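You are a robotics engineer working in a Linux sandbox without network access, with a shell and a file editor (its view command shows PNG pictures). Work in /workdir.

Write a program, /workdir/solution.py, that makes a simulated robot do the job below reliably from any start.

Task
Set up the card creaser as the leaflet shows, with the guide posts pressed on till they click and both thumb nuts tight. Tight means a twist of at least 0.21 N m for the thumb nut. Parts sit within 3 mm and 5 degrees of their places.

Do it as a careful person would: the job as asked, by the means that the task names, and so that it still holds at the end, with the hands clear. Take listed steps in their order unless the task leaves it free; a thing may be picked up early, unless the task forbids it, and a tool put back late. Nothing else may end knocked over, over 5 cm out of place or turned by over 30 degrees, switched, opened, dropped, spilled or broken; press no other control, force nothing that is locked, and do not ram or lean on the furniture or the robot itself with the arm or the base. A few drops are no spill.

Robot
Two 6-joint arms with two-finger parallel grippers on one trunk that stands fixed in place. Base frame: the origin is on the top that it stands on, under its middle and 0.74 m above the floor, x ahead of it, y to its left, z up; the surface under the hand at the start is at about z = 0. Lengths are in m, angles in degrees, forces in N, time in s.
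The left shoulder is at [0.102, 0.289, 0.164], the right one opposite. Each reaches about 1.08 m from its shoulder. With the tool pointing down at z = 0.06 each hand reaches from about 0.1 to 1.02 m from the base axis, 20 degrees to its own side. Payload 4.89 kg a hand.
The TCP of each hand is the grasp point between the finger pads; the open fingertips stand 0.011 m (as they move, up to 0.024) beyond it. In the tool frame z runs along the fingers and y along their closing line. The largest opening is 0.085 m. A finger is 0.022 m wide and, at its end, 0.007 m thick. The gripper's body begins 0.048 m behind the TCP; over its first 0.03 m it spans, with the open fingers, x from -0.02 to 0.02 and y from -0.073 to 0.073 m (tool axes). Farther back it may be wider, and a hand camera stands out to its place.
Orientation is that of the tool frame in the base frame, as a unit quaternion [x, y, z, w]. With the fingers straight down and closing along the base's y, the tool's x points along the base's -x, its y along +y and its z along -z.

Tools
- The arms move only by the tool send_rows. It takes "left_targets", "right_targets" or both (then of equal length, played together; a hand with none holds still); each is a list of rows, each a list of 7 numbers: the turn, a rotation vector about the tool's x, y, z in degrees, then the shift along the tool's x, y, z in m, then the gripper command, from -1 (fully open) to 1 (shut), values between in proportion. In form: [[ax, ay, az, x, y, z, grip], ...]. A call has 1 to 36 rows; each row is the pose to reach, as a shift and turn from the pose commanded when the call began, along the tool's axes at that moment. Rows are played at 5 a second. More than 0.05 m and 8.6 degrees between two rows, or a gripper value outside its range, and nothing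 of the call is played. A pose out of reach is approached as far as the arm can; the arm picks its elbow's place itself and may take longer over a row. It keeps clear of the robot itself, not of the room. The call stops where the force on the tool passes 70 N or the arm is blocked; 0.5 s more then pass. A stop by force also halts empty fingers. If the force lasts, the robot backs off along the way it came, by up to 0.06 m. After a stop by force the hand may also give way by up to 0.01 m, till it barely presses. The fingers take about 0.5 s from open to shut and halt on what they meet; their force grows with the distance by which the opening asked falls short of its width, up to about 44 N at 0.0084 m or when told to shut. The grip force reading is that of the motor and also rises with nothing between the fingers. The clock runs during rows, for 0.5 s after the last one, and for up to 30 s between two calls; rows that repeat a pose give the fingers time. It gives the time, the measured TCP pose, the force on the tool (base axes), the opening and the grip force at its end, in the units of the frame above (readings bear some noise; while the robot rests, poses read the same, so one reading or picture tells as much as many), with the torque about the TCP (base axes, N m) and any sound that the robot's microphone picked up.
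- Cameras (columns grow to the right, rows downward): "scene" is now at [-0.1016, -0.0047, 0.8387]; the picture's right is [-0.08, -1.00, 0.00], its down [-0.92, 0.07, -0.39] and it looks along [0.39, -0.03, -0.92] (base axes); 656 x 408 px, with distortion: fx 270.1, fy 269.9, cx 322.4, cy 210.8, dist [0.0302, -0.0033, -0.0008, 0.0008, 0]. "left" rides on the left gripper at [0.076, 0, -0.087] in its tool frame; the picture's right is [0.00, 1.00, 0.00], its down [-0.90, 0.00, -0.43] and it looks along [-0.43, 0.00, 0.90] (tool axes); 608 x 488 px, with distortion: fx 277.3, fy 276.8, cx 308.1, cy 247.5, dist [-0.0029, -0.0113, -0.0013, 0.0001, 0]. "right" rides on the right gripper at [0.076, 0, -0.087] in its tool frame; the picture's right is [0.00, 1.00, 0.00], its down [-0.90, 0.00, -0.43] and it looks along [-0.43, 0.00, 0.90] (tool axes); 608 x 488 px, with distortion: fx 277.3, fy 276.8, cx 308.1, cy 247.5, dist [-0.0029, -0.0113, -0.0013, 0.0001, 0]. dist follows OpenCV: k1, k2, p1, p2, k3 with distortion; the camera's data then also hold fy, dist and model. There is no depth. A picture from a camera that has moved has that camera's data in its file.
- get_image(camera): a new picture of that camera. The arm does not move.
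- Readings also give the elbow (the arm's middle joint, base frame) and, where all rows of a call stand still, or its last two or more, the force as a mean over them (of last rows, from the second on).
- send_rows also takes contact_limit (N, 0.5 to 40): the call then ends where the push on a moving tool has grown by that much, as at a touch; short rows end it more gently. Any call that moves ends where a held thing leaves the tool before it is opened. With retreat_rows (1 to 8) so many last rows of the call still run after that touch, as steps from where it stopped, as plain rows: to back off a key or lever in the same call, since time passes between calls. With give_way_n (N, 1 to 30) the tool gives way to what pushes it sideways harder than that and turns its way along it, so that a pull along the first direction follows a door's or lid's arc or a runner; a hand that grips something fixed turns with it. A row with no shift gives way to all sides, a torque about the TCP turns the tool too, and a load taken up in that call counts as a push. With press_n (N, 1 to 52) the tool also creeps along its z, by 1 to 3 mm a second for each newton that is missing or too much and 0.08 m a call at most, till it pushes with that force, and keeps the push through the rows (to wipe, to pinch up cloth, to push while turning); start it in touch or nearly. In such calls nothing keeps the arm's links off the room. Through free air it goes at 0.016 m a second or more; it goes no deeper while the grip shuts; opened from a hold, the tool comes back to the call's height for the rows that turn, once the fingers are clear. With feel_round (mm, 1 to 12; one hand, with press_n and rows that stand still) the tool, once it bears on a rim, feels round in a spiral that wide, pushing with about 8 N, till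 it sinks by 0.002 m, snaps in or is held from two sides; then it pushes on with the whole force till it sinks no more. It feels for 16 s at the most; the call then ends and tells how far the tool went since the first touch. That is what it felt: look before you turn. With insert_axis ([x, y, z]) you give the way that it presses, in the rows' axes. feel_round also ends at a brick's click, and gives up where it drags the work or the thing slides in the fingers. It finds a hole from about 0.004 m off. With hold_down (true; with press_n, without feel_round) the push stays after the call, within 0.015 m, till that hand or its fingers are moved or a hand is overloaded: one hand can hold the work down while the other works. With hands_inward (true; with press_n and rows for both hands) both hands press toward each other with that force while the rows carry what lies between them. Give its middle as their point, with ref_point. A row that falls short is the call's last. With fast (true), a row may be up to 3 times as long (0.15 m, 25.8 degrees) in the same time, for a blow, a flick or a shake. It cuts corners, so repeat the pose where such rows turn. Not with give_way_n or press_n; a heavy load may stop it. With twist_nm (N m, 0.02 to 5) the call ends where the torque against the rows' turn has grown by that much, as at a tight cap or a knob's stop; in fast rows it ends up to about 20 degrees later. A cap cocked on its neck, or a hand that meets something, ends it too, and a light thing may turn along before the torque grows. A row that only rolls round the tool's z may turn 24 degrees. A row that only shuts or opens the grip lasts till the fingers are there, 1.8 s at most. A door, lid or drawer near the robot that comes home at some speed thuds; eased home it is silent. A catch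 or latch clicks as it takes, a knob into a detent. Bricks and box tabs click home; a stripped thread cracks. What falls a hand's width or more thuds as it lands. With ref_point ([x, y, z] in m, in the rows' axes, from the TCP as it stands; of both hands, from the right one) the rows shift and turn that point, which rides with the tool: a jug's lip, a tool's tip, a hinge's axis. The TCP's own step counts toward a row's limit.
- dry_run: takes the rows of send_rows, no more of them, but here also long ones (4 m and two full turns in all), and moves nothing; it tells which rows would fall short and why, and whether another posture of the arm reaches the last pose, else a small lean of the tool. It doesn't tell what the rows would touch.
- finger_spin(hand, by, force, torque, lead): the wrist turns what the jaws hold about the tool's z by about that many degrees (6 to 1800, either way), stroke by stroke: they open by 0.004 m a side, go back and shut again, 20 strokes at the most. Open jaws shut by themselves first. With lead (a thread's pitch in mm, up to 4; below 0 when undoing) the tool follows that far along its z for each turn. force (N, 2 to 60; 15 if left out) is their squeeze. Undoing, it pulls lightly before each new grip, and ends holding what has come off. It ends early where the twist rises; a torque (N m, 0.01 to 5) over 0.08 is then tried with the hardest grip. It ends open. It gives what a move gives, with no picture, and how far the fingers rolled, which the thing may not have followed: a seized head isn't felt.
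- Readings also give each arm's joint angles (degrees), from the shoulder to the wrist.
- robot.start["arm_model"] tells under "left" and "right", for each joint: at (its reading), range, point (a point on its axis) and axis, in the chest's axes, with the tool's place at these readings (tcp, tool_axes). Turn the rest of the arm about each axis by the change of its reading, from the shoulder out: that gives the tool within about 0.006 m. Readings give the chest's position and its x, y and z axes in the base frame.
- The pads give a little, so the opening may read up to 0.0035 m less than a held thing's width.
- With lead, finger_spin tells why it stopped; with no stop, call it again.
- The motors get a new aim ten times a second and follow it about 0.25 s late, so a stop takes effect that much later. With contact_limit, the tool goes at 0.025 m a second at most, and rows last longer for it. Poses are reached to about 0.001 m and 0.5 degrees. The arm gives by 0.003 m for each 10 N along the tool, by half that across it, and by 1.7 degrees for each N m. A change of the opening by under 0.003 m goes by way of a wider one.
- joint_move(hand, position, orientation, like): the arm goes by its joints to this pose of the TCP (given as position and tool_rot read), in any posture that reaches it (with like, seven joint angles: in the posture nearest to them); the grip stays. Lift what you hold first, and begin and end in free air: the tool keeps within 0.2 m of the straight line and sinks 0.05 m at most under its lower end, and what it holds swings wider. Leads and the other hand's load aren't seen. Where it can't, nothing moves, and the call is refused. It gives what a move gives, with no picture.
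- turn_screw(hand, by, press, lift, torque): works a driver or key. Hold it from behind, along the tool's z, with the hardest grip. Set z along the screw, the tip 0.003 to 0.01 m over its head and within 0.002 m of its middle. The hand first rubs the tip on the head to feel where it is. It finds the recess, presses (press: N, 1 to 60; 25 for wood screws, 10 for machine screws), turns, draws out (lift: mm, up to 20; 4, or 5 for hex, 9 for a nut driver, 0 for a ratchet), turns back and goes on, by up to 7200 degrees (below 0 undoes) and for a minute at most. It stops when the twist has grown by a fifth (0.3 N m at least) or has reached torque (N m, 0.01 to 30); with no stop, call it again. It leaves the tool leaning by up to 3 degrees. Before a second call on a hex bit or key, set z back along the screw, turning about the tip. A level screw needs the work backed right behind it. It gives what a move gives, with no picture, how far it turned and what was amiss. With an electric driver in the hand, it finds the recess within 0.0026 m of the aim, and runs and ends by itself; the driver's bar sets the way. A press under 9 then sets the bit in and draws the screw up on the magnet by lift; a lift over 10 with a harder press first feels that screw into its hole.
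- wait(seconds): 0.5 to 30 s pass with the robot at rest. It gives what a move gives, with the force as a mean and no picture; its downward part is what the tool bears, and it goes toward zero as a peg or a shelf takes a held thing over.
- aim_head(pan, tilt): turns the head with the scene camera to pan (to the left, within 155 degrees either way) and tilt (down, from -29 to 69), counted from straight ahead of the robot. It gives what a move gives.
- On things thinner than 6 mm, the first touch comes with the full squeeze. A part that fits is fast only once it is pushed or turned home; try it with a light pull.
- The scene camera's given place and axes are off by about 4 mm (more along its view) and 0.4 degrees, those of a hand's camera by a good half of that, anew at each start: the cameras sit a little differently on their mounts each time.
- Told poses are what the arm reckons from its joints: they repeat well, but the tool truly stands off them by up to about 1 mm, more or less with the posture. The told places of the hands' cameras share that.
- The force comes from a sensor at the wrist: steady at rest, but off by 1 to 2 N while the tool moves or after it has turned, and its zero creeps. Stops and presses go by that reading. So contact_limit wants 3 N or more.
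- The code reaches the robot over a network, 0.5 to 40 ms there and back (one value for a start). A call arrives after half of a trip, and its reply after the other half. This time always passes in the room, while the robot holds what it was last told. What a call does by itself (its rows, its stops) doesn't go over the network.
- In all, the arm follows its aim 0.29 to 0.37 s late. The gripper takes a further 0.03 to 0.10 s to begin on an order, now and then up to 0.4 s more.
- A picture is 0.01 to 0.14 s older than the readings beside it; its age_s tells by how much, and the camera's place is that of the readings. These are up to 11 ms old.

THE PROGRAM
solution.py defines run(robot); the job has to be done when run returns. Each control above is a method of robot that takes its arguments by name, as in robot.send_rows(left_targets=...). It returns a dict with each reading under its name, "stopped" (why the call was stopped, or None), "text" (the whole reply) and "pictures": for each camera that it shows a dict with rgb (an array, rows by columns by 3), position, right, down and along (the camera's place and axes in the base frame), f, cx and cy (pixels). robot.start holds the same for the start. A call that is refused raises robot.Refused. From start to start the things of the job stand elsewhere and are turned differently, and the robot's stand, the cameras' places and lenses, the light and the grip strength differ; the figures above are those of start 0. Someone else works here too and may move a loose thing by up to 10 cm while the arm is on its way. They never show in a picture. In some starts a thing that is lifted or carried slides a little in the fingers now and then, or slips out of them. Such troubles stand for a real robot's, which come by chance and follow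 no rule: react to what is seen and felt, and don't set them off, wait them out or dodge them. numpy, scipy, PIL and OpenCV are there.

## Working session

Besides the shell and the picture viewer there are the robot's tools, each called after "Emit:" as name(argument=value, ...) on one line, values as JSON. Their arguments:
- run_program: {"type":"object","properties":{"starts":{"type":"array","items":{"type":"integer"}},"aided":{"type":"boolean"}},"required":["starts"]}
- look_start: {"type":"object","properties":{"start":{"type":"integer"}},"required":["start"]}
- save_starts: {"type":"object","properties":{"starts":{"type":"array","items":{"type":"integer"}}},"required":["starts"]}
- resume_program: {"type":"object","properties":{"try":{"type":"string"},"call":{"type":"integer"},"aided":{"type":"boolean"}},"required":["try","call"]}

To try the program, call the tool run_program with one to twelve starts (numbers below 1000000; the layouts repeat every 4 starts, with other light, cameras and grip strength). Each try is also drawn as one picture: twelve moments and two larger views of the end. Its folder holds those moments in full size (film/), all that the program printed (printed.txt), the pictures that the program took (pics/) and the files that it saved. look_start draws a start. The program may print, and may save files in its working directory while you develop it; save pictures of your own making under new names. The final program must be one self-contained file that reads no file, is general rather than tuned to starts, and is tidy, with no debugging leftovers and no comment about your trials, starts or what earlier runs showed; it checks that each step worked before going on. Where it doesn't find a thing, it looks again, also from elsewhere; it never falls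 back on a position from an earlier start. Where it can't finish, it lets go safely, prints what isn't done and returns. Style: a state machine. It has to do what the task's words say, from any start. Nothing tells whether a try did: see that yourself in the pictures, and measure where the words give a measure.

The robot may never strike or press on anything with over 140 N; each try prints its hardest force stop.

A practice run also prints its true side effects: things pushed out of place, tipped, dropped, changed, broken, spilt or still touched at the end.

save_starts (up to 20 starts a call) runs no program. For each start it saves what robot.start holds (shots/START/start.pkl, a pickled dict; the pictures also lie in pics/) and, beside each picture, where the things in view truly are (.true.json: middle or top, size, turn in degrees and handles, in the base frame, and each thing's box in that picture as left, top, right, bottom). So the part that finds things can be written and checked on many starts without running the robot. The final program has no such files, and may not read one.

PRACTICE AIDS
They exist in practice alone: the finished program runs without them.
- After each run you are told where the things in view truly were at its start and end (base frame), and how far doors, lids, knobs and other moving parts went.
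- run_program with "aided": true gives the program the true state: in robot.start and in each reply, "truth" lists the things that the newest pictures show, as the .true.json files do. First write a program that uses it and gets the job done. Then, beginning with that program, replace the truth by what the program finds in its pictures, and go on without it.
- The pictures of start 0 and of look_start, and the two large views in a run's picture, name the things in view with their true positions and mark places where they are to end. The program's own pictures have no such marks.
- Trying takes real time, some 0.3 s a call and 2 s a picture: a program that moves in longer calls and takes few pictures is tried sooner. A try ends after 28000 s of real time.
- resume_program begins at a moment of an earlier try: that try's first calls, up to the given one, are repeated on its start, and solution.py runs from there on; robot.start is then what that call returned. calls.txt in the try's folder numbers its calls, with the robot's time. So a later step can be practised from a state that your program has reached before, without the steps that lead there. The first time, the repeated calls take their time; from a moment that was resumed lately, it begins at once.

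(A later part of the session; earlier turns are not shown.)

```bash
cd /workdir && cat src/70_job.py
```

```text
# ---------------------------------------------------------------- the job

PAD_BITE = 0.006                        # the point that is gripped lies this far up from the fingertips
FINGER_ROOM = 0.016                     # the fingers come down this much wider than the part
HOVER = 0.115
PALM_ON_STUD = 0.144                    # the lowest that the TCP can go over a shaft
PIN_TOP = 0.026
NUT_PITCH_MM, NUT_TORQUE = 1.25, 0.3
TRIES_PER_STEP = 9


@dataclass
class Grasp:
    tool: Pose
    held: Pose                          # the part in the tool frame
    width: float


class Job:
    """The state machine: each state does its piece of work and returns the next state."""

    def __init__(self, robot):
        self.robot = robot
        self.arms = [Arm(robot, "right"), Arm(robot, "left")]
        self.table = Table()
        self.todo = leaflet_steps()
        self.rough_plate = self.part = self.grasp = self.held = None
        self.tries = 0

    def run(self):
        state = self.locate_plate
        while state:
            try:
                state = state()
            except (Trouble, self.robot.Refused) as trouble:
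                print(f"{self.todo[0] if self.todo else 'finishing'}: {trouble}")
                state = self.after_trouble(state)

    # ------------------------------------------------------------ helpers

    @property
    def step(self):
        return self.todo[0]

    @property
    def hang(self):
        """How far what the hand carries can reach under the TCP."""
        if self.held is None:
            return 0.03
        return max(0.03, np.linalg.norm(self.held(self.step.kind.corners())[:, ::2], axis=1).max())

    def other(self, arm):
        return self.arms[arm is self.arms[0]]

    def take_over(self, arm, idle_station="parked"):
        """Makes this arm the working one, with the other out of its way."""
        idle = self.other(arm)
        if idle.station is None and arm.station != "tucked":
            idle.stand_by("parked")
        if idle.station != idle_station or arm.station == "tucked":
            for each in sorted(self.arms, key=lambda a: a.station == "tucked"):
                each.stand_by("parked")
            idle.stand_by(idle_station)
        self.arm, arm.station = arm, None

    def observe(self, area):
        kinds = [kind for kind in KINDS if any(step.kind is kind for step in self.todo)]
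        return self.table.note(self.arm.look(), self.arm.plate, area, kinds)

    def known(self):
        return [part for part in self.table.loose if part.kind is self.step.kind]

    def look_toward(self, spot, bearings):
        """Looks at a spot of the table from the first bearing that the arm can take, from high up."""
        self.arm.set_opening(FULL_OPENING)
        for bearing in bearings:
            stand = Pose(vec(*spot[:2], 0.25) + turn("z", bearing).apply([0.05, 0, 0]), tool_turn(bearing))
            way = self.arm.route([stand])
            if way:
                self.arm.move(*way)
                return self.observe(square(spot, 0.22))
        return []

    def grasps(self, part, leans):
        kind, width = part.kind, part.kind.size[1]
        yaws = range(-180, 180, 15) if kind.round else (part.pose.yaw, part.pose.yaw + 180)
        for yaw, lean in product(yaws, leans):
            lowest = 0.0015 + PAD_BITE * np.cos(np.radians(lean)) + 0.011 * abs(np.sin(np.radians(lean)))
            bite = part.pose(UP * max(kind.grip + PAD_BITE, lowest))
            rot = tool_turn(yaw, lean)
            tool = Pose(bite - rot.apply(UP * (fingertip(width) - PAD_BITE)), rot)
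            yield Grasp(tool, tool.inv() * Pose(part.pose.at, turn("z", yaw)), width)

    def rank_grasps(self, arm, part, leans):
        """The grasps that leave room round the hand, best first."""
        obstacles = self.table.obstacles(self.plate_for(arm), but=part)
        ranked, hand = [], None
        for grasp in self.grasps(part, leans):
            if not arm.may_reach(grasp.tool):
                continue
            hand = hand_points(grasp.width + FINGER_ROOM) if hand is None else hand
            points = grasp.tool(hand)
            room = clearance(points, obstacles)
            roll, yaw = arm.roll(grasp.tool)
            here = arm.roll(arm.pose)[1] if arm is self.arm and gap(arm.pose.at, part.centre) < 0.03 else None
            cost = (-1000 * min(room, 0.02) + 0.5 * (180 - grasp.tool.tilt) + 0.1 * max(0, abs(roll) - 120)
                    + 60 * max(0, points[:, 0].max() - 0.48)
                    + (0.02 * abs(yaw - self.fitting_yaw(arm)) if here is None else 0.2 * min(abs(yaw - here), 30)))
            if room > 0.003:
                ranked.append((cost, grasp))
        return [grasp for _, grasp in sorted(ranked, key=lambda entry: entry[0])]

    def plate_for(self, arm):
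        return arm.plate or self.rough_plate

    def fitting_yaw(self, arm):
        """The hand works across the shafts, with its camera on the outer side of the one it fits to."""
        return arm.plate.yaw - 90 * (np.sign(self.step.seat.at[1]) or arm.side)

    def hover_over(self, tool):
        return Pose(vec(*tool.at[:2], max(HOVER, tool.at[2] + 0.05)), tool.rot)

    def first_way(self, grasps):
        for grasp in grasps[:16]:
            way = self.arm.route([self.hover_over(grasp.tool), grasp.tool])
            if way:
                return grasp, way[:-1]
        return None, None

    def holds(self):
        return abs(self.arm.opening - self.grasp.width + 0.0008) < 0.003

    def tool_for(self, part_pose, level=None):
        """The tool's pose that puts the held part there, or straight over there with its underside at level."""
        return part_pose.moved(UP * (0 if level is None else level - part_pose.at[2])) * self.held.inv()

    def seats(self):
        """The poses in which the held part may go to its seat, best first."""
        arm, kind = self.arm, self.step.kind
        at = arm.plate(self.step.seat.at)
        outer = self.fitting_yaw(arm)
        if self.step.seat.at[2] > PLATE_TOP or kind is RED:
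            yaws = [outer, outer + 180]
            if kind is BAR:
                yaws.sort(key=lambda yaw: abs(wrap(yaw - self.grasp.tool.rot.as_euler("ZYX", degrees=True)[0] - 180)))
            return [Pose(at, turn("z", yaw)) for yaw in yaws]
        hand = hand_points(self.grasp.width + 0.008)
        columns = [c for c in self.table.fixed(arm.plate) if c.top > PIN_TOP]
        picked = heading(self.grasp.tool.rot.apply([0, 1, 0])) - 90
        ranked = []
        for yaw in np.add.outer((outer, outer + 180), np.arange(-15, 15.1, 1.5) if kind.round else [0]).ravel():
            seat = Pose(at, turn("z", yaw))
            room = clearance(self.tool_for(seat)(hand), columns)
            if room > 0.001:
                ranked.append((-1000 * room + 0.02 * abs(wrap(yaw - picked)) // 1.8, seat))
        return [seat for _, seat in sorted(ranked, key=lambda entry: entry[0])]

    def see_held(self):
        """Measures the part in the fingers again; tells whether it is still there."""
        view = self.arm.look()
        if not self.holds():
            return False
        self.held = find_held(view, self.step.kind, self.held) or self.held
        return True

    def let_go(self):
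        self.arm.open(self.grasp.width + 0.008)
        self.held = None
        self.arm.move(self.arm.raised(self.arm.pose, OVER_ALL + 0.03))

    # ------------------------------------------------------------ states: getting to know the table

    def locate_plate(self):
        self.rough_plate = find_plate(View(self.robot.start["pictures"]["scene"]), WORK_AREA)
        for pan, tilt in ((0, 67), (25, 55), (-25, 55)):
            if self.rough_plate:
                return self.calibrate_hands
            for arm in self.arms:
                arm.stand_by("parked")
            self.robot.aim_head(pan=pan, tilt=tilt)
            self.rough_plate = find_plate(View(self.robot.get_image(camera="scene")["pictures"]["scene"]), WORK_AREA)
        if self.rough_plate:
            return self.calibrate_hands
        print("the base plate is nowhere to be seen")
        return self.finish

    def calibrate_hands(self):
        arm = next((arm for arm in self.arms[::-1] if arm.plate is None), None)
        if arm is None:
            return self.choose
        self.take_over(arm)
        views = []
        for yaw in (-90, 0, 90, 180):
            arm.travel(self.rough_plate * Pose(UP * 0.235, tool_turn(-arm.side * yaw)), hang=0.02)
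            views.append(arm.look())
        found = [plate for plate in (find_plate(view, square(self.rough_plate.at, 0.04)) for view in views) if plate]
        if not found:
            raise Trouble(f"the {arm.name} camera doesn't show the base plate")
        plate, mount = calibrate(views, Pose(np.mean([plate.at for plate in found], axis=0), found[0].rot))
        if min(view.agreement(PLATE, plate)[0] for view in views) < 0.55:
            self.rough_plate = found[0]
            raise Trouble(f"the {arm.name} camera's views of the base plate don't agree")
        arm.plate, arm.mount, self.rough_plate = plate, mount, plate
        for view in views:
            self.table.note(view, plate, WORK_AREA, KINDS)
        self.look_toward(plate.at + vec(0.03, 0.2 * arm.side, 0), [arm.side * b for b in (90, 45, 0)])
        return self.calibrate_hands

    def search(self):
        """Looks for the part that is needed: round where it was last, then all over the table."""
        if self.part is not None and self.arm.station is None:
            last, yaw = self.part.centre, self.arm.roll(self.arm.pose)[1]
            for swing in (0, 120, -120):
                self.look_toward(last, [yaw + swing, yaw + 1.5 * swing + 30])
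                if any(gap(part.centre, last) < 0.15 for part in self.known()):
                    return self.choose
        middle = self.arm.plate.at
        spots = [vec(x, y, 0) for x, y in product((0.13, 0.38), (-0.28, -0.08, 0.16, 0.34))]
        for spot in sorted(spots, key=lambda spot: (spot[1] < 0) ^ (self.arm.side < 0)):
            if self.known():
                return self.choose
            near = min(self.arms, key=lambda arm: gap(arm.base, spot))
            crossing = gap(near.base, spot) < 0.25
            self.take_over(self.other(near) if crossing else near, "tucked" if crossing else "parked")
            self.look_toward(spot + 0.25 * (middle - spot), heading(spot - middle) + vec(0, 45, -45, 90, -90, 180))
        if self.known():
            return self.choose
        print(f"no {self.step.kind.name} is to be seen")
        return self.finish

    # ------------------------------------------------------------ states: fetching a part

    def choose(self):
        if not self.todo:
            return self.finish
        self.tries += 1
        if self.tries > TRIES_PER_STEP:
            return self.finish
        if not self.known():
            return self.search
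        side = np.sign(self.step.seat.at[1])
        self.part = max(self.known(), key=lambda part: side * part.centre[1] + 4 * min(part.score - part.kind.sure, 0.12))
        return self.approach

    def approach(self):
        """Brings a hand over the part: the near one, else the far one, with the fingers leaning if need be."""
        near = min(self.arms, key=lambda arm: gap(arm.base, self.part.centre))
        far = self.other(near)
        leaning = (15, -15, 30, -30)
        for arm, idle, leans in ((near, "parked", (0,)), (far, "tucked", (0,)),
                                 (far, "tucked", leaning), (near, "parked", leaning)):
            grasps = self.rank_grasps(arm, self.part, leans)
            if not grasps:
                continue
            self.take_over(arm, idle)
            self.grasp, way = self.first_way(grasps)
            if way:
                arm.set_opening(self.grasp.width + FINGER_ROOM)
                arm.move(*way)
                return self.aim
        self.table.forget(self.part)
        raise Trouble("no hand can get at it")

    def aim(self):
        """Looks at the part from close over it, since it may have been moved."""
        seen = self.observe(square(self.part.centre, 0.13))
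        same = [part for part in seen if part.kind is self.part.kind and gap(part.centre, self.part.centre) < 0.12]
        if not same:
            self.table.forget(self.part)
            return self.search
        self.part = min(same, key=lambda part: gap(part.centre, self.part.centre))
        lean = [self.lean_of(self.grasp.tool)]
        for grasp in self.rank_grasps(self.arm, self.part, lean)[:1]:
            shift, swing = self.arm.off(self.hover_over(grasp.tool))
            if shift < 0.012 and swing < 8 and self.arm.can_follow([self.hover_over(grasp.tool), grasp.tool]):
                self.grasp = grasp
                return self.pick
        self.tries += 1
        return self.approach if self.tries <= TRIES_PER_STEP else self.finish

    @staticmethod
    def lean_of(tool):
        return -float(np.degrees(np.arcsin(np.clip(tool.rot.apply([1, 0, 0])[2], -1, 1))))

    def pick(self):
        arm, kind = self.arm, self.step.kind
        hover = self.hover_over(self.grasp.tool)
        arm.move(hover)
        arrived = arm.lower(self.grasp.tool)
        view = arm.look()
        self.table.mask_creaser(view, arm.plate)
        part = judge(view, kind, self.part.pose)
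        if not arrived or part.score < 0.6 * kind.sure or gap(part.centre, self.part.centre) > 0.004:
            arm.move(hover)
            self.tries += 1
            return self.aim if self.tries <= TRIES_PER_STEP else self.finish
        tool = self.grasp.tool.moved(part.centre - self.part.centre)
        arm.settle(tool)
        arm.open(0)
        offset = arm.pose.inv()((tool * self.grasp.held).at) - self.grasp.held.at
        self.held = self.grasp.held.moved(offset * [1, 0, 1])
        if not self.holds():
            self.let_go()
            raise Trouble("the fingers didn't close on it")
        self.table.forget(self.part)
        arm.move(arm.raised(arm.pose, OVER_ALL + self.hang))
        return self.carry

    def carry(self):
        """Takes the part over its seat and measures how it sits in the fingers there."""
        for _ in range(3):
            if not self.holds():
                return self.lost
            if not self.sits_well():
                return self.set_down
            for self.seat in self.seats()[:8]:
                way = self.arm.route([self.tool_for(self.seat, OVER_ALL), self.tool_for(self.seat, self.release_level())], self.hang)
                if way:
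                    break
            else:
                return self.set_down
            self.arm.move(*way[:-1])
            if not self.see_held():
                return self.lost
            if self.sits_well() and within(self.arm.off(self.tool_for(self.seat, OVER_ALL)), ((0, 0.002), (0, 1.5))):
                return self.fit_part
        return self.set_down

    def sits_well(self):
        """Whether the part is held straight enough to be fitted; a nut has to turn about the tool's axis."""
        swing, aside = 180 - self.held.tilt, abs(self.held(self.step.kind.middle)[0])
        return swing < 2.5 and aside < 0.0012 if self.step.kind is NUT else swing < 8 and aside < 0.006

    def release_level(self):
        """How low the hand can take the part; on a shaft the palm meets the stud, and the part slides the rest."""
        level = self.seat.at[2]
        on_shaft = self.step.seat.at[0] == 0
        return level + on_shaft * max(0.0, PALM_ON_STUD - self.tool_for(self.seat).at[2])

    def set_down(self):
        """Stands the held part on a free spot, to take it afresh."""
        arm, kind = self.arm, self.step.kind
        obstacles = self.table.obstacles(arm.plate)
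        spots = [vec(x, y, 0) for x, y in product(np.arange(0.12, 0.43, 0.02), np.arange(-0.22, 0.3, 0.02))
                 if min(gap((x, y), each.base) for each in self.arms) > 0.3]
        spots.sort(key=lambda spot: 0.1 * gap(spot, arm.pose.at) - min(clearance(spot[None], obstacles), 0.08))
        hand, yaw = hand_points(self.grasp.width + 0.008), arm.roll(arm.pose)[1]
        for spot, swing in product(spots[:12], (0, 45, -45, 90, -90, 135, -135, 180)):
            place = Pose(spot, turn("z", yaw + swing))
            tool = self.tool_for(place)
            if min(clearance(points, obstacles) for points in (tool(hand), place(kind.corners()))) < 0.01:
                continue
            way = arm.route([self.tool_for(place, 0.03), tool], self.hang)
            if way:
                arm.move(*way[:-1])
                if not self.see_held():
                    return self.lost
                arm.lower(self.tool_for(place, -0.003), 0.003, 4)
                self.let_go()
                self.part = Sighting(kind, place, 1.0, 0.3)
                self.table.loose.append(self.part)
                return self.choose
        raise Trouble("there is no free spot to put it down")

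    def lost(self):
        print(f"{self.step}: it slipped out of the fingers")
        self.held = None
        self.arm.move(self.arm.raised(self.arm.pose, OVER_ALL + 0.03))
        self.arm.open(FULL_OPENING)
        return self.search

    # ------------------------------------------------------------ states: fitting a part

    def line_up(self, level):
        self.arm.settle(self.tool_for(self.seat, (self.arm.pose * self.held).at[2]))
        if not self.arm.lower(self.tool_for(self.seat, level)):
            return False
        self.arm.settle(self.tool_for(self.seat, level))
        return True

    def fit_part(self):
        arm, kind = self.arm, self.step.kind
        on_pins = kind in (POST, GUIDE)
        entry = PIN_TOP if on_pins else STUD_TOP if kind in (BAR, NUT) else SHOULDER
        if not self.line_up(entry + 0.005) and on_pins:
            return self.draw_back
        if on_pins:
            if not self.see_held():
                return self.lost
            arm.settle(self.tool_for(self.seat, entry + 0.005))
        if not self.holds():
            return self.lost
        arm.heard = ""
        goal = STUD_TOP - 0.004 if kind is NUT else self.release_level()

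        def short_by():
            return (arm.pose * self.held).at[2] - goal

        sliding = goal > self.seat.at[2] and kind is not NUT
        bottom = self.tool_for(self.seat, goal - (0 if sliding else 0.003))
        arm.lower(bottom, 0.004 if entry == SHOULDER else 0.002, 4)
        if short_by() > 0.002 and entry != SHOULDER:
            arm.press({POST: 16, NUT: 6}.get(kind, 10), 7)
        for width in (3, 5):
            if short_by() > 0.002:
                arm.press({POST: 20, NUT: 8}.get(kind, 10), 3, feel_round=width)
            if short_by() > 0.002 and entry == SHOULDER:
                arm.lower(arm.pose.moved(UP * (bottom.at[2] - arm.pose.at[2])), limit=6)
        for force in (22, 35):
            if kind is POST and "snap" not in arm.heard and short_by() < 0.004:
                arm.press(force, 6)
        if not self.holds():
            return self.lost
        if short_by() > 0.003 or (kind is POST and "snap" not in arm.heard):
            return self.draw_back
        if kind is NUT:
            return self.tighten
        self.let_go()
        return self.check

    def draw_back(self):
        print(f"{self.step}: it didn't go on, trying again")
        self.arm.move(self.arm.raised(self.arm.pose, self.tool_for(self.seat, OVER_ALL).at[2]))
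        self.tries += 1
        return self.carry if self.tries % 3 else self.set_down

    def tighten(self):
        arm = self.arm
        arm.press(6, 3)
        self.held = None
        for _ in range(4):
            reply = arm.read(self.robot.finger_spin(hand=arm.name, by=1200, force=15, torque=NUT_TORQUE, lead=NUT_PITCH_MM))
            arm.set_opening(arm.opening)
            if reply["stopped"]:
                break
        arm.move(arm.raised(arm.pose, OVER_ALL + 0.03))
        if "torque asked for" not in (reply["stopped"] or ""):
            raise Trouble("it didn't come tight")
        return self.check

    def check(self):
        """Looks at the part from the side of the creaser: it has to be in its seat."""
        arm, kind = self.arm, self.step.kind
        arm.set_opening(FULL_OPENING)
        arm.move(arm.pose * Pose(vec(0.05, 0, 0)))
        view = arm.look()
        seat = arm.plate * self.step.seat
        pose = fit(view, kind.model, seat, [0.0005, 0.0005, 0.003, 0, 0, 0 if kind.round else 0.05], reaches=(3, 2, 2))
        self.checked = view.agreement(kind.model, pose), (pose.at - seat.at) * 1000
        print(f"{self.step}: done")
        self.table.done.append(self.todo.pop(0))
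        self.part, self.tries = None, 0
        return self.choose

    # ------------------------------------------------------------ states: ending

    def after_trouble(self, failed):
        self.tries += 1
        if failed == self.finish:
            return None
        if self.tries > TRIES_PER_STEP or failed == self.set_down:
            return self.finish
        if self.held is not None:
            return self.set_down
        return self.choose if all(arm.plate for arm in self.arms) else self.calibrate_hands

    def finish(self):
        print("not done: " + ", ".join(map(str, self.todo)) if self.todo else "the card creaser is set up")
        for arm in sorted(self.arms, key=lambda a: a.station == "tucked"):
            arm.stand_by("parked")
        return None


def run(robot):
    Job(robot).run()
```

```bash
cd /workdir && cat src/10_shapes.py src/20_things.py src/30_view.py
```

```text
"""Sets up the card creaser: posts, card guide, spacers, wheels, bridge bar and thumb nuts.

Things are found by fitting edge models to the pictures of the hand cameras, which are calibrated
on the base plate. Lengths are in metres and angles in degrees.
"""
from dataclasses import dataclass, field
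from itertools import combinations, product

import cv2
import numpy as np
from scipy.ndimage import maximum_filter
from scipy.spatial.transform import Rotation as Rot

UP = np.array([0.0, 0.0, 1.0])


# ---------------------------------------------------------------- geometry

def vec(*values):
    return np.array(values, float)


def turn(axis, angle):
    return Rot.from_euler(axis, angle, degrees=True)


def wrap(angle, period=360.0):
    return (angle + period / 2) % period - period / 2


def heading(direction):
    return float(np.degrees(np.arctan2(direction[1], direction[0])))


def gap(a, b):
    """Distance between two points as seen from above."""
    return float(np.hypot(a[0] - b[0], a[1] - b[1]))


@dataclass
class Pose:
    at: np.ndarray
    rot: Rot = field(default_factory=Rot.identity)

    def __call__(self, points):
        return self.rot.apply(points) + self.at

    def __mul__(self, other):
        return Pose(self(other.at), self.rot * other.rot)

    def inv(self):
        return Pose(-self.rot.inv().apply(self.at), self.rot.inv())

    def moved(self, shift):
        return Pose(self.at + shift, self.rot)

    def nudged(self, step):
        """Shifted by step[:3] and turned about its own origin by the rotation vector step[3:]."""
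        return Pose(self.at + step[:3], Rot.from_rotvec(step[3:]) * self.rot)

    @property
    def yaw(self):
        return heading(self.rot.apply([1, 0, 0]))

    @property
    def tilt(self):
        return float(np.degrees(np.arccos(np.clip(self.rot.apply(UP)[2], -1, 1))))


# ---------------------------------------------------------------- edge models
# An edge is an array of rows [point (3), tangent (3), weight]; edges(eye) gives those seen from eye.

EDGE_STEP = 0.0025


def line_edge(start, end, weight):
    length = np.linalg.norm(end - start)
    count = int(round(length / EDGE_STEP)) - 1
    if count < 1:
        return np.zeros((0, 7))
    points = start + np.outer(np.arange(1, count + 1) / (count + 1), end - start)
    return np.c_[points, np.tile([*(end - start) / length, weight], (count, 1))]


def arc_edge(centre, radius, weight, middle=0.0, half=np.pi):
    count = int(2 * half * max(radius, 0.006) / EDGE_STEP)
    a = middle + half * ((2 * np.arange(count) + 1) / max(count, 1) - 1)
    c, s, o = np.cos(a), np.sin(a), np.zeros(count)
    return np.c_[centre + radius * np.c_[c, s, o], -s, c, o, o + weight]


@dataclass
class Cylinder:
    radius: float
    low: float
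    high: float
    bores: tuple = (0.0, 0.0)
    xy: tuple = (0.0, 0.0)
    weights: tuple = (1.0, 0.7, 0.4)    # the face in view, the flanks, the rim of the other face

    def edges(self, eye):
        face, flank, rim = self.weights
        middle = np.radians(heading(eye[:2] - self.xy))
        half = np.arccos(min(1.0, self.radius / max(gap(eye, self.xy), 1e-9)))
        found = []
        for z, bore, seen in zip((self.low, self.high), self.bores, (eye[2] < self.low, eye[2] > self.high)):
            centre = vec(*self.xy, z)
            if seen:
                found += [arc_edge(centre, r, face) for r in (self.radius, bore) if r]
            else:
                found.append(arc_edge(centre, self.radius, rim, middle, half))
        for a in (middle - half, middle + half) if half > 0.5 else ():
            xy = self.xy + self.radius * vec(np.cos(a), np.sin(a))
            found.append(line_edge(vec(*xy, self.low), vec(*xy, self.high), flank))
        return np.vstack(found)


@dataclass
class Prism:
    corners: list                       # convex, counterclockwise
    low: float
    high: float
    holes: tuple = ()                   # (x, y, radius)
    weights: tuple = (1.0, 0.4, 0.3)    # the face in view, the upright edges, the rim of the other face

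    def edges(self, eye):
        face, flank, rim = self.weights
        starts = np.array(self.corners, float)
        ends = np.roll(starts, -1, axis=0)
        facing = ((eye[:2] - starts) * (ends - starts)[:, ::-1] * [1, -1]).sum(1) > 0
        found = []
        for z, seen in ((self.low, eye[2] < self.low), (self.high, eye[2] > self.high)):
            found += [line_edge(vec(*a, z), vec(*b, z), face if seen else rim)
                      for a, b, front in zip(starts, ends, facing) if seen or front]
            found += [arc_edge(vec(x, y, z), r, face) for x, y, r in self.holes if seen]
        found += [line_edge(vec(*a, self.low), vec(*a, self.high), flank)
                  for a, front in zip(starts, facing | np.roll(facing, 1)) if front]
        return np.vstack(found)


def rectangle(x, y):
    return [(x, -y), (x, y), (-x, y), (-x, -y)]


BY_SHADE, BY_COLOUR = vec(1.0, 0.25, 0.3), vec(0.45, 1.0, 0.7)


@dataclass
class Model:
    solids: list
    gains: np.ndarray                   # how much brightness, red-green and yellow-blue count for its edges

    def edges(self, eye):
        found = np.vstack([solid.edges(eye) for solid in self.solids])
        return found[found[:, 6] > 0]


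# ---------------------------------------------------------------- the gripper

FULL_OPENING = 0.0852


def fingertip(opening):
    """How far the fingertips stand beyond the TCP; they swing on links."""
    return 0.0235 - 0.0572 * (1 - np.sqrt(1 - ((opening / 2 - 0.007) / 0.0572) ** 2))


def slab(x, *profile):
    """Corners of a convex body in the tool frame: a profile of (y, z) points drawn out between two x."""
    return np.array([(xi, y, z) for xi in x for y, z in profile])


def finger_blocks(opening):
    y, z = opening / 2, fingertip(opening)
    side = [slab((-0.011, 0.011), (y, z), (y + 0.007, z), (y + 0.013, z - 0.022), (y + 0.013, z - 0.038), (y, z - 0.038)),
            slab((-0.0137, 0.0137), (y + 0.007, z - 0.038), (y + 0.018, z - 0.036), (y + 0.036, z - 0.05),
                 (0.073, -0.075), (0.06, -0.09), (0.02, -0.09)),
            slab((-0.02, 0.02), (y + 0.001, z - 0.043), (y + 0.013, z - 0.038), (0.02, -0.085), (0.006, -0.085))]
    palm = slab((-0.02, 0.014), (-0.04, -0.052), (0.04, -0.052), (0.04, -0.09), (-0.04, -0.09))
    return side + [block * [1, -1, 1] for block in side] + [palm]


def hand_points(opening):
    """Points all over the hand, with its camera and the wrist behind it, in the tool frame."""
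    boxes = [((-0.038, 0.038), 0.038, -0.084, -0.16), ((-0.054, -0.03), 0.017, -0.083, -0.122),
             ((0.038, 0.098), 0.014, -0.083, -0.118), ((-0.05, 0.05), 0.05, -0.17, -0.22)]
    blocks = finger_blocks(opening) + [slab(x, (-y, near), (y, near), (y, far), (-y, far)) for x, y, near, far in boxes]
    return np.vstack([np.linspace(a, b, int(np.linalg.norm(b - a) / 0.007) + 2)
                      for block in blocks for a, b in combinations(block, 2)])


def tool_turn(yaw, lean=0.0):
    """Fingers down; at yaw 0 they close along y, with the camera on the robot's side. lean lowers the camera."""
    return turn("z", yaw) * turn("y", 180 - lean)


@dataclass
class Column:
    """An obstacle: a rectangle with rounded corners that reaches from the table up to top."""
    place: Pose
    half: tuple
    radius: float
    top: float

    def distance(self, points):
        outside = np.maximum(np.abs(self.place.inv()(points)[:, :2]) - self.half, 0)
        return float(np.maximum(np.linalg.norm(outside, axis=1) - self.radius, points[:, 2] - self.top).min())


def pillar(xy, radius, top):
    return Column(Pose(vec(*xy[:2], 0)), (0, 0), radius, top)


def clearance(points, columns):
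    middle, extent = points.mean(0), np.ptp(points[:, :2], axis=0).max()
    near = [c for c in columns if gap(c.place.at, middle) < extent + max(c.half) + c.radius]
    return min([column.distance(points) for column in near], default=1.0)


# ---------------------------------------------------------------- the creaser and its parts
# The plate's frame has its origin on the table and y toward the amber dot.

PLATE_HALF, PLATE_TOP = 0.08, 0.014
SHAFT_Y, SHAFT_RADIUS, SHOULDER, STUD_TOP = 0.0255, 0.008, 0.165, 0.191
DOT_Y = 0.064
PLATE = Model([Prism(rectangle(PLATE_HALF, PLATE_HALF), 0, PLATE_TOP, ((0, DOT_Y, 0.007), (0, -DOT_Y, 0.007)), (0.5, 0, 0))]
              + [Cylinder(0.006, PLATE_TOP, 0.02, xy=xy, weights=(1, 0, 0)) for xy in rectangle(0.0659, 0.0659)], BY_COLOUR)
SHAFTS = Model([Cylinder(radius, low, high, xy=(0, y), weights=(1, 0.6, 0)) for y in (SHAFT_Y, -SHAFT_Y)
                for radius, low, high in ((SHAFT_RADIUS, 0.11, 0.1643), (0.004, 0.175, 0.1895))], BY_COLOUR)


@dataclass(eq=False)
class Kind:
    """A kind of part. It stands on z = 0 of its own frame, with its length along x."""
    name: str
    model: Model
    size: tuple
    grip: float                         # height of the fingertips over its underside
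    hue: tuple                          # bounds on red-green and yellow-blue, each over brightness
    shade: tuple = (0.0, 9.0)           # bounds on its brightness over the table's
    bore: float = 0.0
    sure: float = 0.78                  # the agreement of edges at which it counts as seen

    @property
    def round(self):
        return self.size[0] == self.size[1]

    @property
    def height(self):
        return self.size[2]

    @property
    def middle(self):
        return UP * self.height / 2

    def skin(self):
        """Points just inside the material, to read its colour at."""
        if self.round:
            ring = arc_edge(np.zeros(3), (self.size[0] / 2 + self.bore) / 2, 1)[:, :2]
        else:
            ring = np.array(list(product((-0.42, -0.3, 0.3, 0.42), (-0.25, 0.25)))) * self.size[:2]
        return np.array([(*xy, z * self.height) for xy in ring for z in (0.05, 0.95)])

    def corners(self):
        """Points whose hull holds the part."""
        ring = arc_edge(np.zeros(3), self.size[0] / 2, 1)[:, :2] if self.round else rectangle(*np.divide(self.size[:2], 2))
        return np.array([(*xy, z) for xy in ring for z in (0, self.height)])


def spacer(name, height, grip, hue):
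    model = Model([Cylinder(0.014, 0, height, (0.0085, 0.0085))], BY_COLOUR)
    return Kind(name, model, (0.028, 0.028, height), grip, hue, bore=0.0085)


NEUTRAL = ((-0.12, 0.12), (-0.3, 0.3))
GREEN = ((-0.9, -0.17), (-0.35, 0.35))
GUIDE_JAW = [(0.028, -0.012), (0.028, 0.012), (0.007, 0.012), (0.001, 0.002), (0.001, -0.002), (0.007, -0.012)]

RED = spacer("red spacer", 0.037, 0.024, ((0.45, 3.0), (0.0, 1.5)))
BLUE = spacer("blue spacer", 0.068, 0.048, ((-0.9, -0.1), (-2.0, -0.35)))
YELLOW = spacer("yellow spacer", 0.018, 0.002, ((-0.1, 0.2), (0.3, 1.0)))
RIDGED = Kind("ridged wheel", Model([Cylinder(0.023, 0, 0.014, (0.009, 0.009), weights=(1, 0, 0)),
                                     Cylinder(0.025, 0.0065, 0.0075, weights=(0, 0, 0.3))], BY_COLOUR),
              (0.05, 0.05, 0.014), 0.002, ((0.05, 0.6), (0.5, 1.5)), bore=0.009, sure=0.62)
GROOVED = Kind("grooved wheel", Model([Cylinder(0.0247, 0, 0.014, (0.0092, 0.0092))], BY_SHADE),
               (0.05, 0.05, 0.014), 0.002, NEUTRAL, (0.0, 0.75), bore=0.009, sure=0.72)
POST = Kind("guide post", Model([Cylinder(0.0098, 0, 0.047, weights=(1, 1, 0.5))], BY_SHADE),
            (0.02, 0.02, 0.048), 0.022, NEUTRAL, (0.9, 1.9), sure=0.54)
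NUT = Kind("thumb nut", Model([Cylinder(0.0145, 0.005, 0.017, (0, 0.0045))], BY_SHADE),
           (0.03, 0.03, 0.017), 0.004, NEUTRAL, (0.3, 2.2), bore=0.0045, sure=0.58)
GUIDE = Kind("card guide", Model([Prism([(s * x, s * y) for x, y in GUIDE_JAW], 0, 0.045, weights=(1, 0.3, 0.2))
                                  for s in (1, -1)], BY_SHADE), (0.056, 0.024, 0.045), 0.019, NEUTRAL, (0.9, 9.0),
             sure=0.5)
BAR = Kind("bridge bar", Model([Prism(rectangle(0.05, 0.014), 0, 0.012, ((SHAFT_Y, 0, 0.0046), (-SHAFT_Y, 0, 0.0046)))],
                               BY_COLOUR), (0.1, 0.028, 0.012), 0.0015, GREEN)
KINDS = (POST, GUIDE, RED, RIDGED, GROOVED, BLUE, YELLOW, BAR, NUT)


@dataclass
class Step:
    kind: Kind
    seat: Pose                          # where the part belongs, in the plate's frame

    def __str__(self):
        y = self.seat.at[1]
        return self.kind.name + ("" if y == 0 else " on the amber side" if y > 0 else " on the black side")


def leaflet_steps():
    """The order of the leaflet. Within a pair, the side last worked on comes first."""
    across = turn("z", -90)
    steps = [Step(POST, Pose(vec(0.056, side * 0.0106, PLATE_TOP))) for side in (-1, 1)]
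    steps.append(Step(GUIDE, Pose(vec(-0.056, 0, PLATE_TOP), across)))
    level, order = PLATE_TOP, 1
    for pair in ((RED, RED), (RIDGED, GROOVED), (BLUE, BLUE), (RIDGED, GROOVED), (YELLOW, YELLOW)):
        steps += [Step(kind, Pose(vec(0, y, level))) for kind, y in zip(pair, (SHAFT_Y, -SHAFT_Y))][::order]
        level, order = level + pair[0].height, -order
    steps.append(Step(BAR, Pose(vec(0, 0, SHOULDER), across)))
    return steps + [Step(NUT, Pose(vec(0, y, SHOULDER + BAR.height))) for y in (SHAFT_Y, -SHAFT_Y)]


# ---------------------------------------------------------------- pictures

CAMERA_MOUNT = Pose(vec(0.0757, 0.0, -0.0863), Rot.from_euler("xyz", [-25.5, 0, 90], degrees=True))
TONES = np.float32([[1 / 3, 1 / 3, 1 / 3], [1, -1, 0], [0.5, 0.5, -1]])


def slopes_of(image):
    return [cv2.Sobel(image, cv2.CV_32F, i, 1 - i, scale=1 / 8) for i in (1, 0)]


class View:
    """One picture and the pose of its camera. A hand camera's pose is taken from the tool's."""

    def __init__(self, picture, tcp=None, mount=CAMERA_MOUNT, opening=0.0):
        self.lens = [picture["f"], picture.get("fy", picture["f"]), picture["cx"], picture["cy"]]
        self.dist = list(picture.get("dist", [0.0] * 5))
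        self.image = cv2.GaussianBlur(np.asarray(picture["rgb"], np.float32), (0, 0), 0.8)
        self.tones = self.image @ TONES.T
        self.dx, self.dy = slopes_of(self.tones)
        self.grain = np.percentile(np.hypot(self.dx, self.dy), 40, axis=(0, 1))
        self.free = np.ones(self.image.shape[:2], np.float32)
        axes = Rot.from_matrix(np.array([picture["right"], picture["down"], picture["along"]]).T)
        self.camera = Pose(np.array(picture["position"], float), axes)
        if tcp is not None:
            self.tool = Pose(tcp, axes * CAMERA_MOUNT.rot.inv())
            self.camera = self.tool * mount
            for block in finger_blocks(opening):
                self.cover(self.tool(block))

    def cover(self, corners):
        """Marks what a convex body hides as not to be looked at."""
        if self.camera.inv()(corners)[:, 2].min() > 0.005:
            hull = cv2.convexHull(np.round(self.project(corners)).astype(np.int32))
            cv2.fillConvexPoly(self.free, hull, 0.0)

    def project(self, points, camera=None):
        q = (camera or self.camera).inv()(np.reshape(points, (-1, 3)))
        x, y = np.clip(q[:, :2] / np.maximum(q[:, 2:], 1e-4), -1.7, 1.7).T
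        k1, k2, p1, p2, k3 = self.dist
        r2 = x * x + y * y
        gain = 1 + r2 * (k1 + r2 * (k2 + r2 * k3))
        u = x * gain + 2 * p1 * x * y + p2 * (r2 + 2 * x * x)
        v = y * gain + 2 * p2 * x * y + p1 * (r2 + 2 * y * y)
        return np.c_[u, v] * self.lens[:2] + self.lens[2:]

    @staticmethod
    def sample(image, uv):
        uv = np.asarray(uv, np.float32)
        grid = uv if uv.ndim == 3 else uv[:, None]
        values = cv2.remap(image, np.ascontiguousarray(grid), None, cv2.INTER_LINEAR)
        return values if uv.ndim == 3 else values[:, 0]

    def shows(self, points):
        return self.sample(self.free, self.project(points)) > 0.99

    def from_above(self, xs, ys, z):
        """The picture laid flat on the level z, with rows along y, and where it is valid."""
        x, y = np.meshgrid(xs, ys)
        uv = self.project(np.dstack([x, y, np.full_like(x, z)])).reshape(*x.shape, 2)
        return self.sample(self.tones, uv), self.sample(self.free, uv) > 0.99

    def trace(self, model, pose):
        """The model's edge points in view: their places on the model, pixels, normals and weights."""
        edges = model.edges(pose.inv()(self.camera.at))
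        uv = self.project(pose(edges[:, :3]))
        along = self.project(pose(edges[:, :3] + 0.001 * edges[:, 3:6])) - uv
        normals = along[:, ::-1] * [1, -1] / np.maximum(np.linalg.norm(along, axis=1, keepdims=True), 1e-9)
        return edges[:, :3], uv, normals, edges[:, 6] * (self.sample(self.free, uv) > 0.99), edges[:, 6].sum()

    def noise_floor(self, model, tones):
        return 1.5 * np.linalg.norm(self.grain * model.gains) + 0.007 * tones[..., 0]

    def edge_profiles(self, model, uv, normals, offsets):
        """The contrast across each edge point at the offsets, and how edge-like it is, from -1 to 1."""
        grid = uv[:, None] + offsets[None, :, None] * normals[:, None]
        dx, dy = self.sample(self.dx, grid) * model.gains, self.sample(self.dy, grid) * model.gains
        nx, ny = normals.T[:, :, None, None]
        across, along = ((dx * nx + dy * ny) ** 2).sum(2), ((dy * nx - dx * ny) ** 2).sum(2)
        floor = self.noise_floor(model, self.sample(self.tones, grid))
        return np.sqrt(across), (across - 2 * along) / (across + 2 * along + floor ** 2)

    def match(self, model, pose, reach):
        """Pairs the model's edge points with edges of the picture within reach pixels."""
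        points, uv, normals, weights, _ = self.trace(model, pose)
        offsets = np.arange(-reach, reach + 0.1, 0.5)
        contrast, likeness = self.edge_profiles(model, uv, normals, offsets)
        before, here, after = contrast[:, :-2], contrast[:, 1:-1], contrast[:, 2:]
        merit = ((here >= before) & (here > after)) * here * np.maximum(likeness[:, 1:-1], 0)
        merit = merit * np.exp(-(offsets[1:-1] / reach) ** 2)
        pick = np.arange(len(uv)), merit.argmax(1)
        shift = 0.25 * (before - after)[pick] / np.minimum((before - 2 * here + after)[pick], -1e-6)
        found = uv + (offsets[1:-1][pick[1]] + np.clip(shift, -0.5, 0.5))[:, None] * normals
        weights = weights * (self.sample(self.free, found) > 0.99)
        return points, found, normals, weights * np.maximum(likeness[:, 1:-1][pick], 0) * (merit[pick] > 0)

    def agreement(self, model, pose):
        """How well the picture bears out the model's edges, up to 1, and the share of them in view."""
        _, uv, normals, weights, total = self.trace(model, pose)
        likeness = self.edge_profiles(model, uv, normals, vec(-0.7, 0, 0.7))[1].max(1)
        return float(likeness @ weights / max(weights.sum(), 1e-6)), float(weights.sum() / total)


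def solve(misfit, weights, spread, tolerance):
    """Robust least squares near zero for misfit(step), each unknown held back by its spread."""
    base = misfit(np.zeros(len(spread)))
    slopes = np.zeros((len(base), len(spread)))
    for i in np.flatnonzero(spread):
        slopes[:, i] = (misfit(np.eye(len(spread))[i] * 1e-4) - base) * spread[i] / 1e-4
    step = np.zeros(len(spread))
    for _ in range(6):
        trust = weights / (1 + ((base + slopes @ step) / tolerance) ** 2)
        step = -np.linalg.solve(slopes.T @ (slopes * trust[:, None]) + np.eye(len(spread)), slopes.T @ (base * trust))
    return step * spread


def fit(view, model, pose, spread, frame=None, reaches=(5, 3, 2, 2)):
    """Moves a model onto its edges in a view. spread frees its six motions in the frame's axes."""
    axes = (frame or Rot.identity()).as_matrix()
    for reach in reaches:
        points, found, normals, weights = view.match(model, pose, reach)

        def stepped(step):
            return pose.nudged(np.r_[axes @ step[:3], axes @ step[3:]])

        pose = stepped(solve(lambda step: ((view.project(stepped(step)(points)) - found) * normals).sum(1),
                             weights, np.array(spread, float), reach / 4))
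    return pose
```

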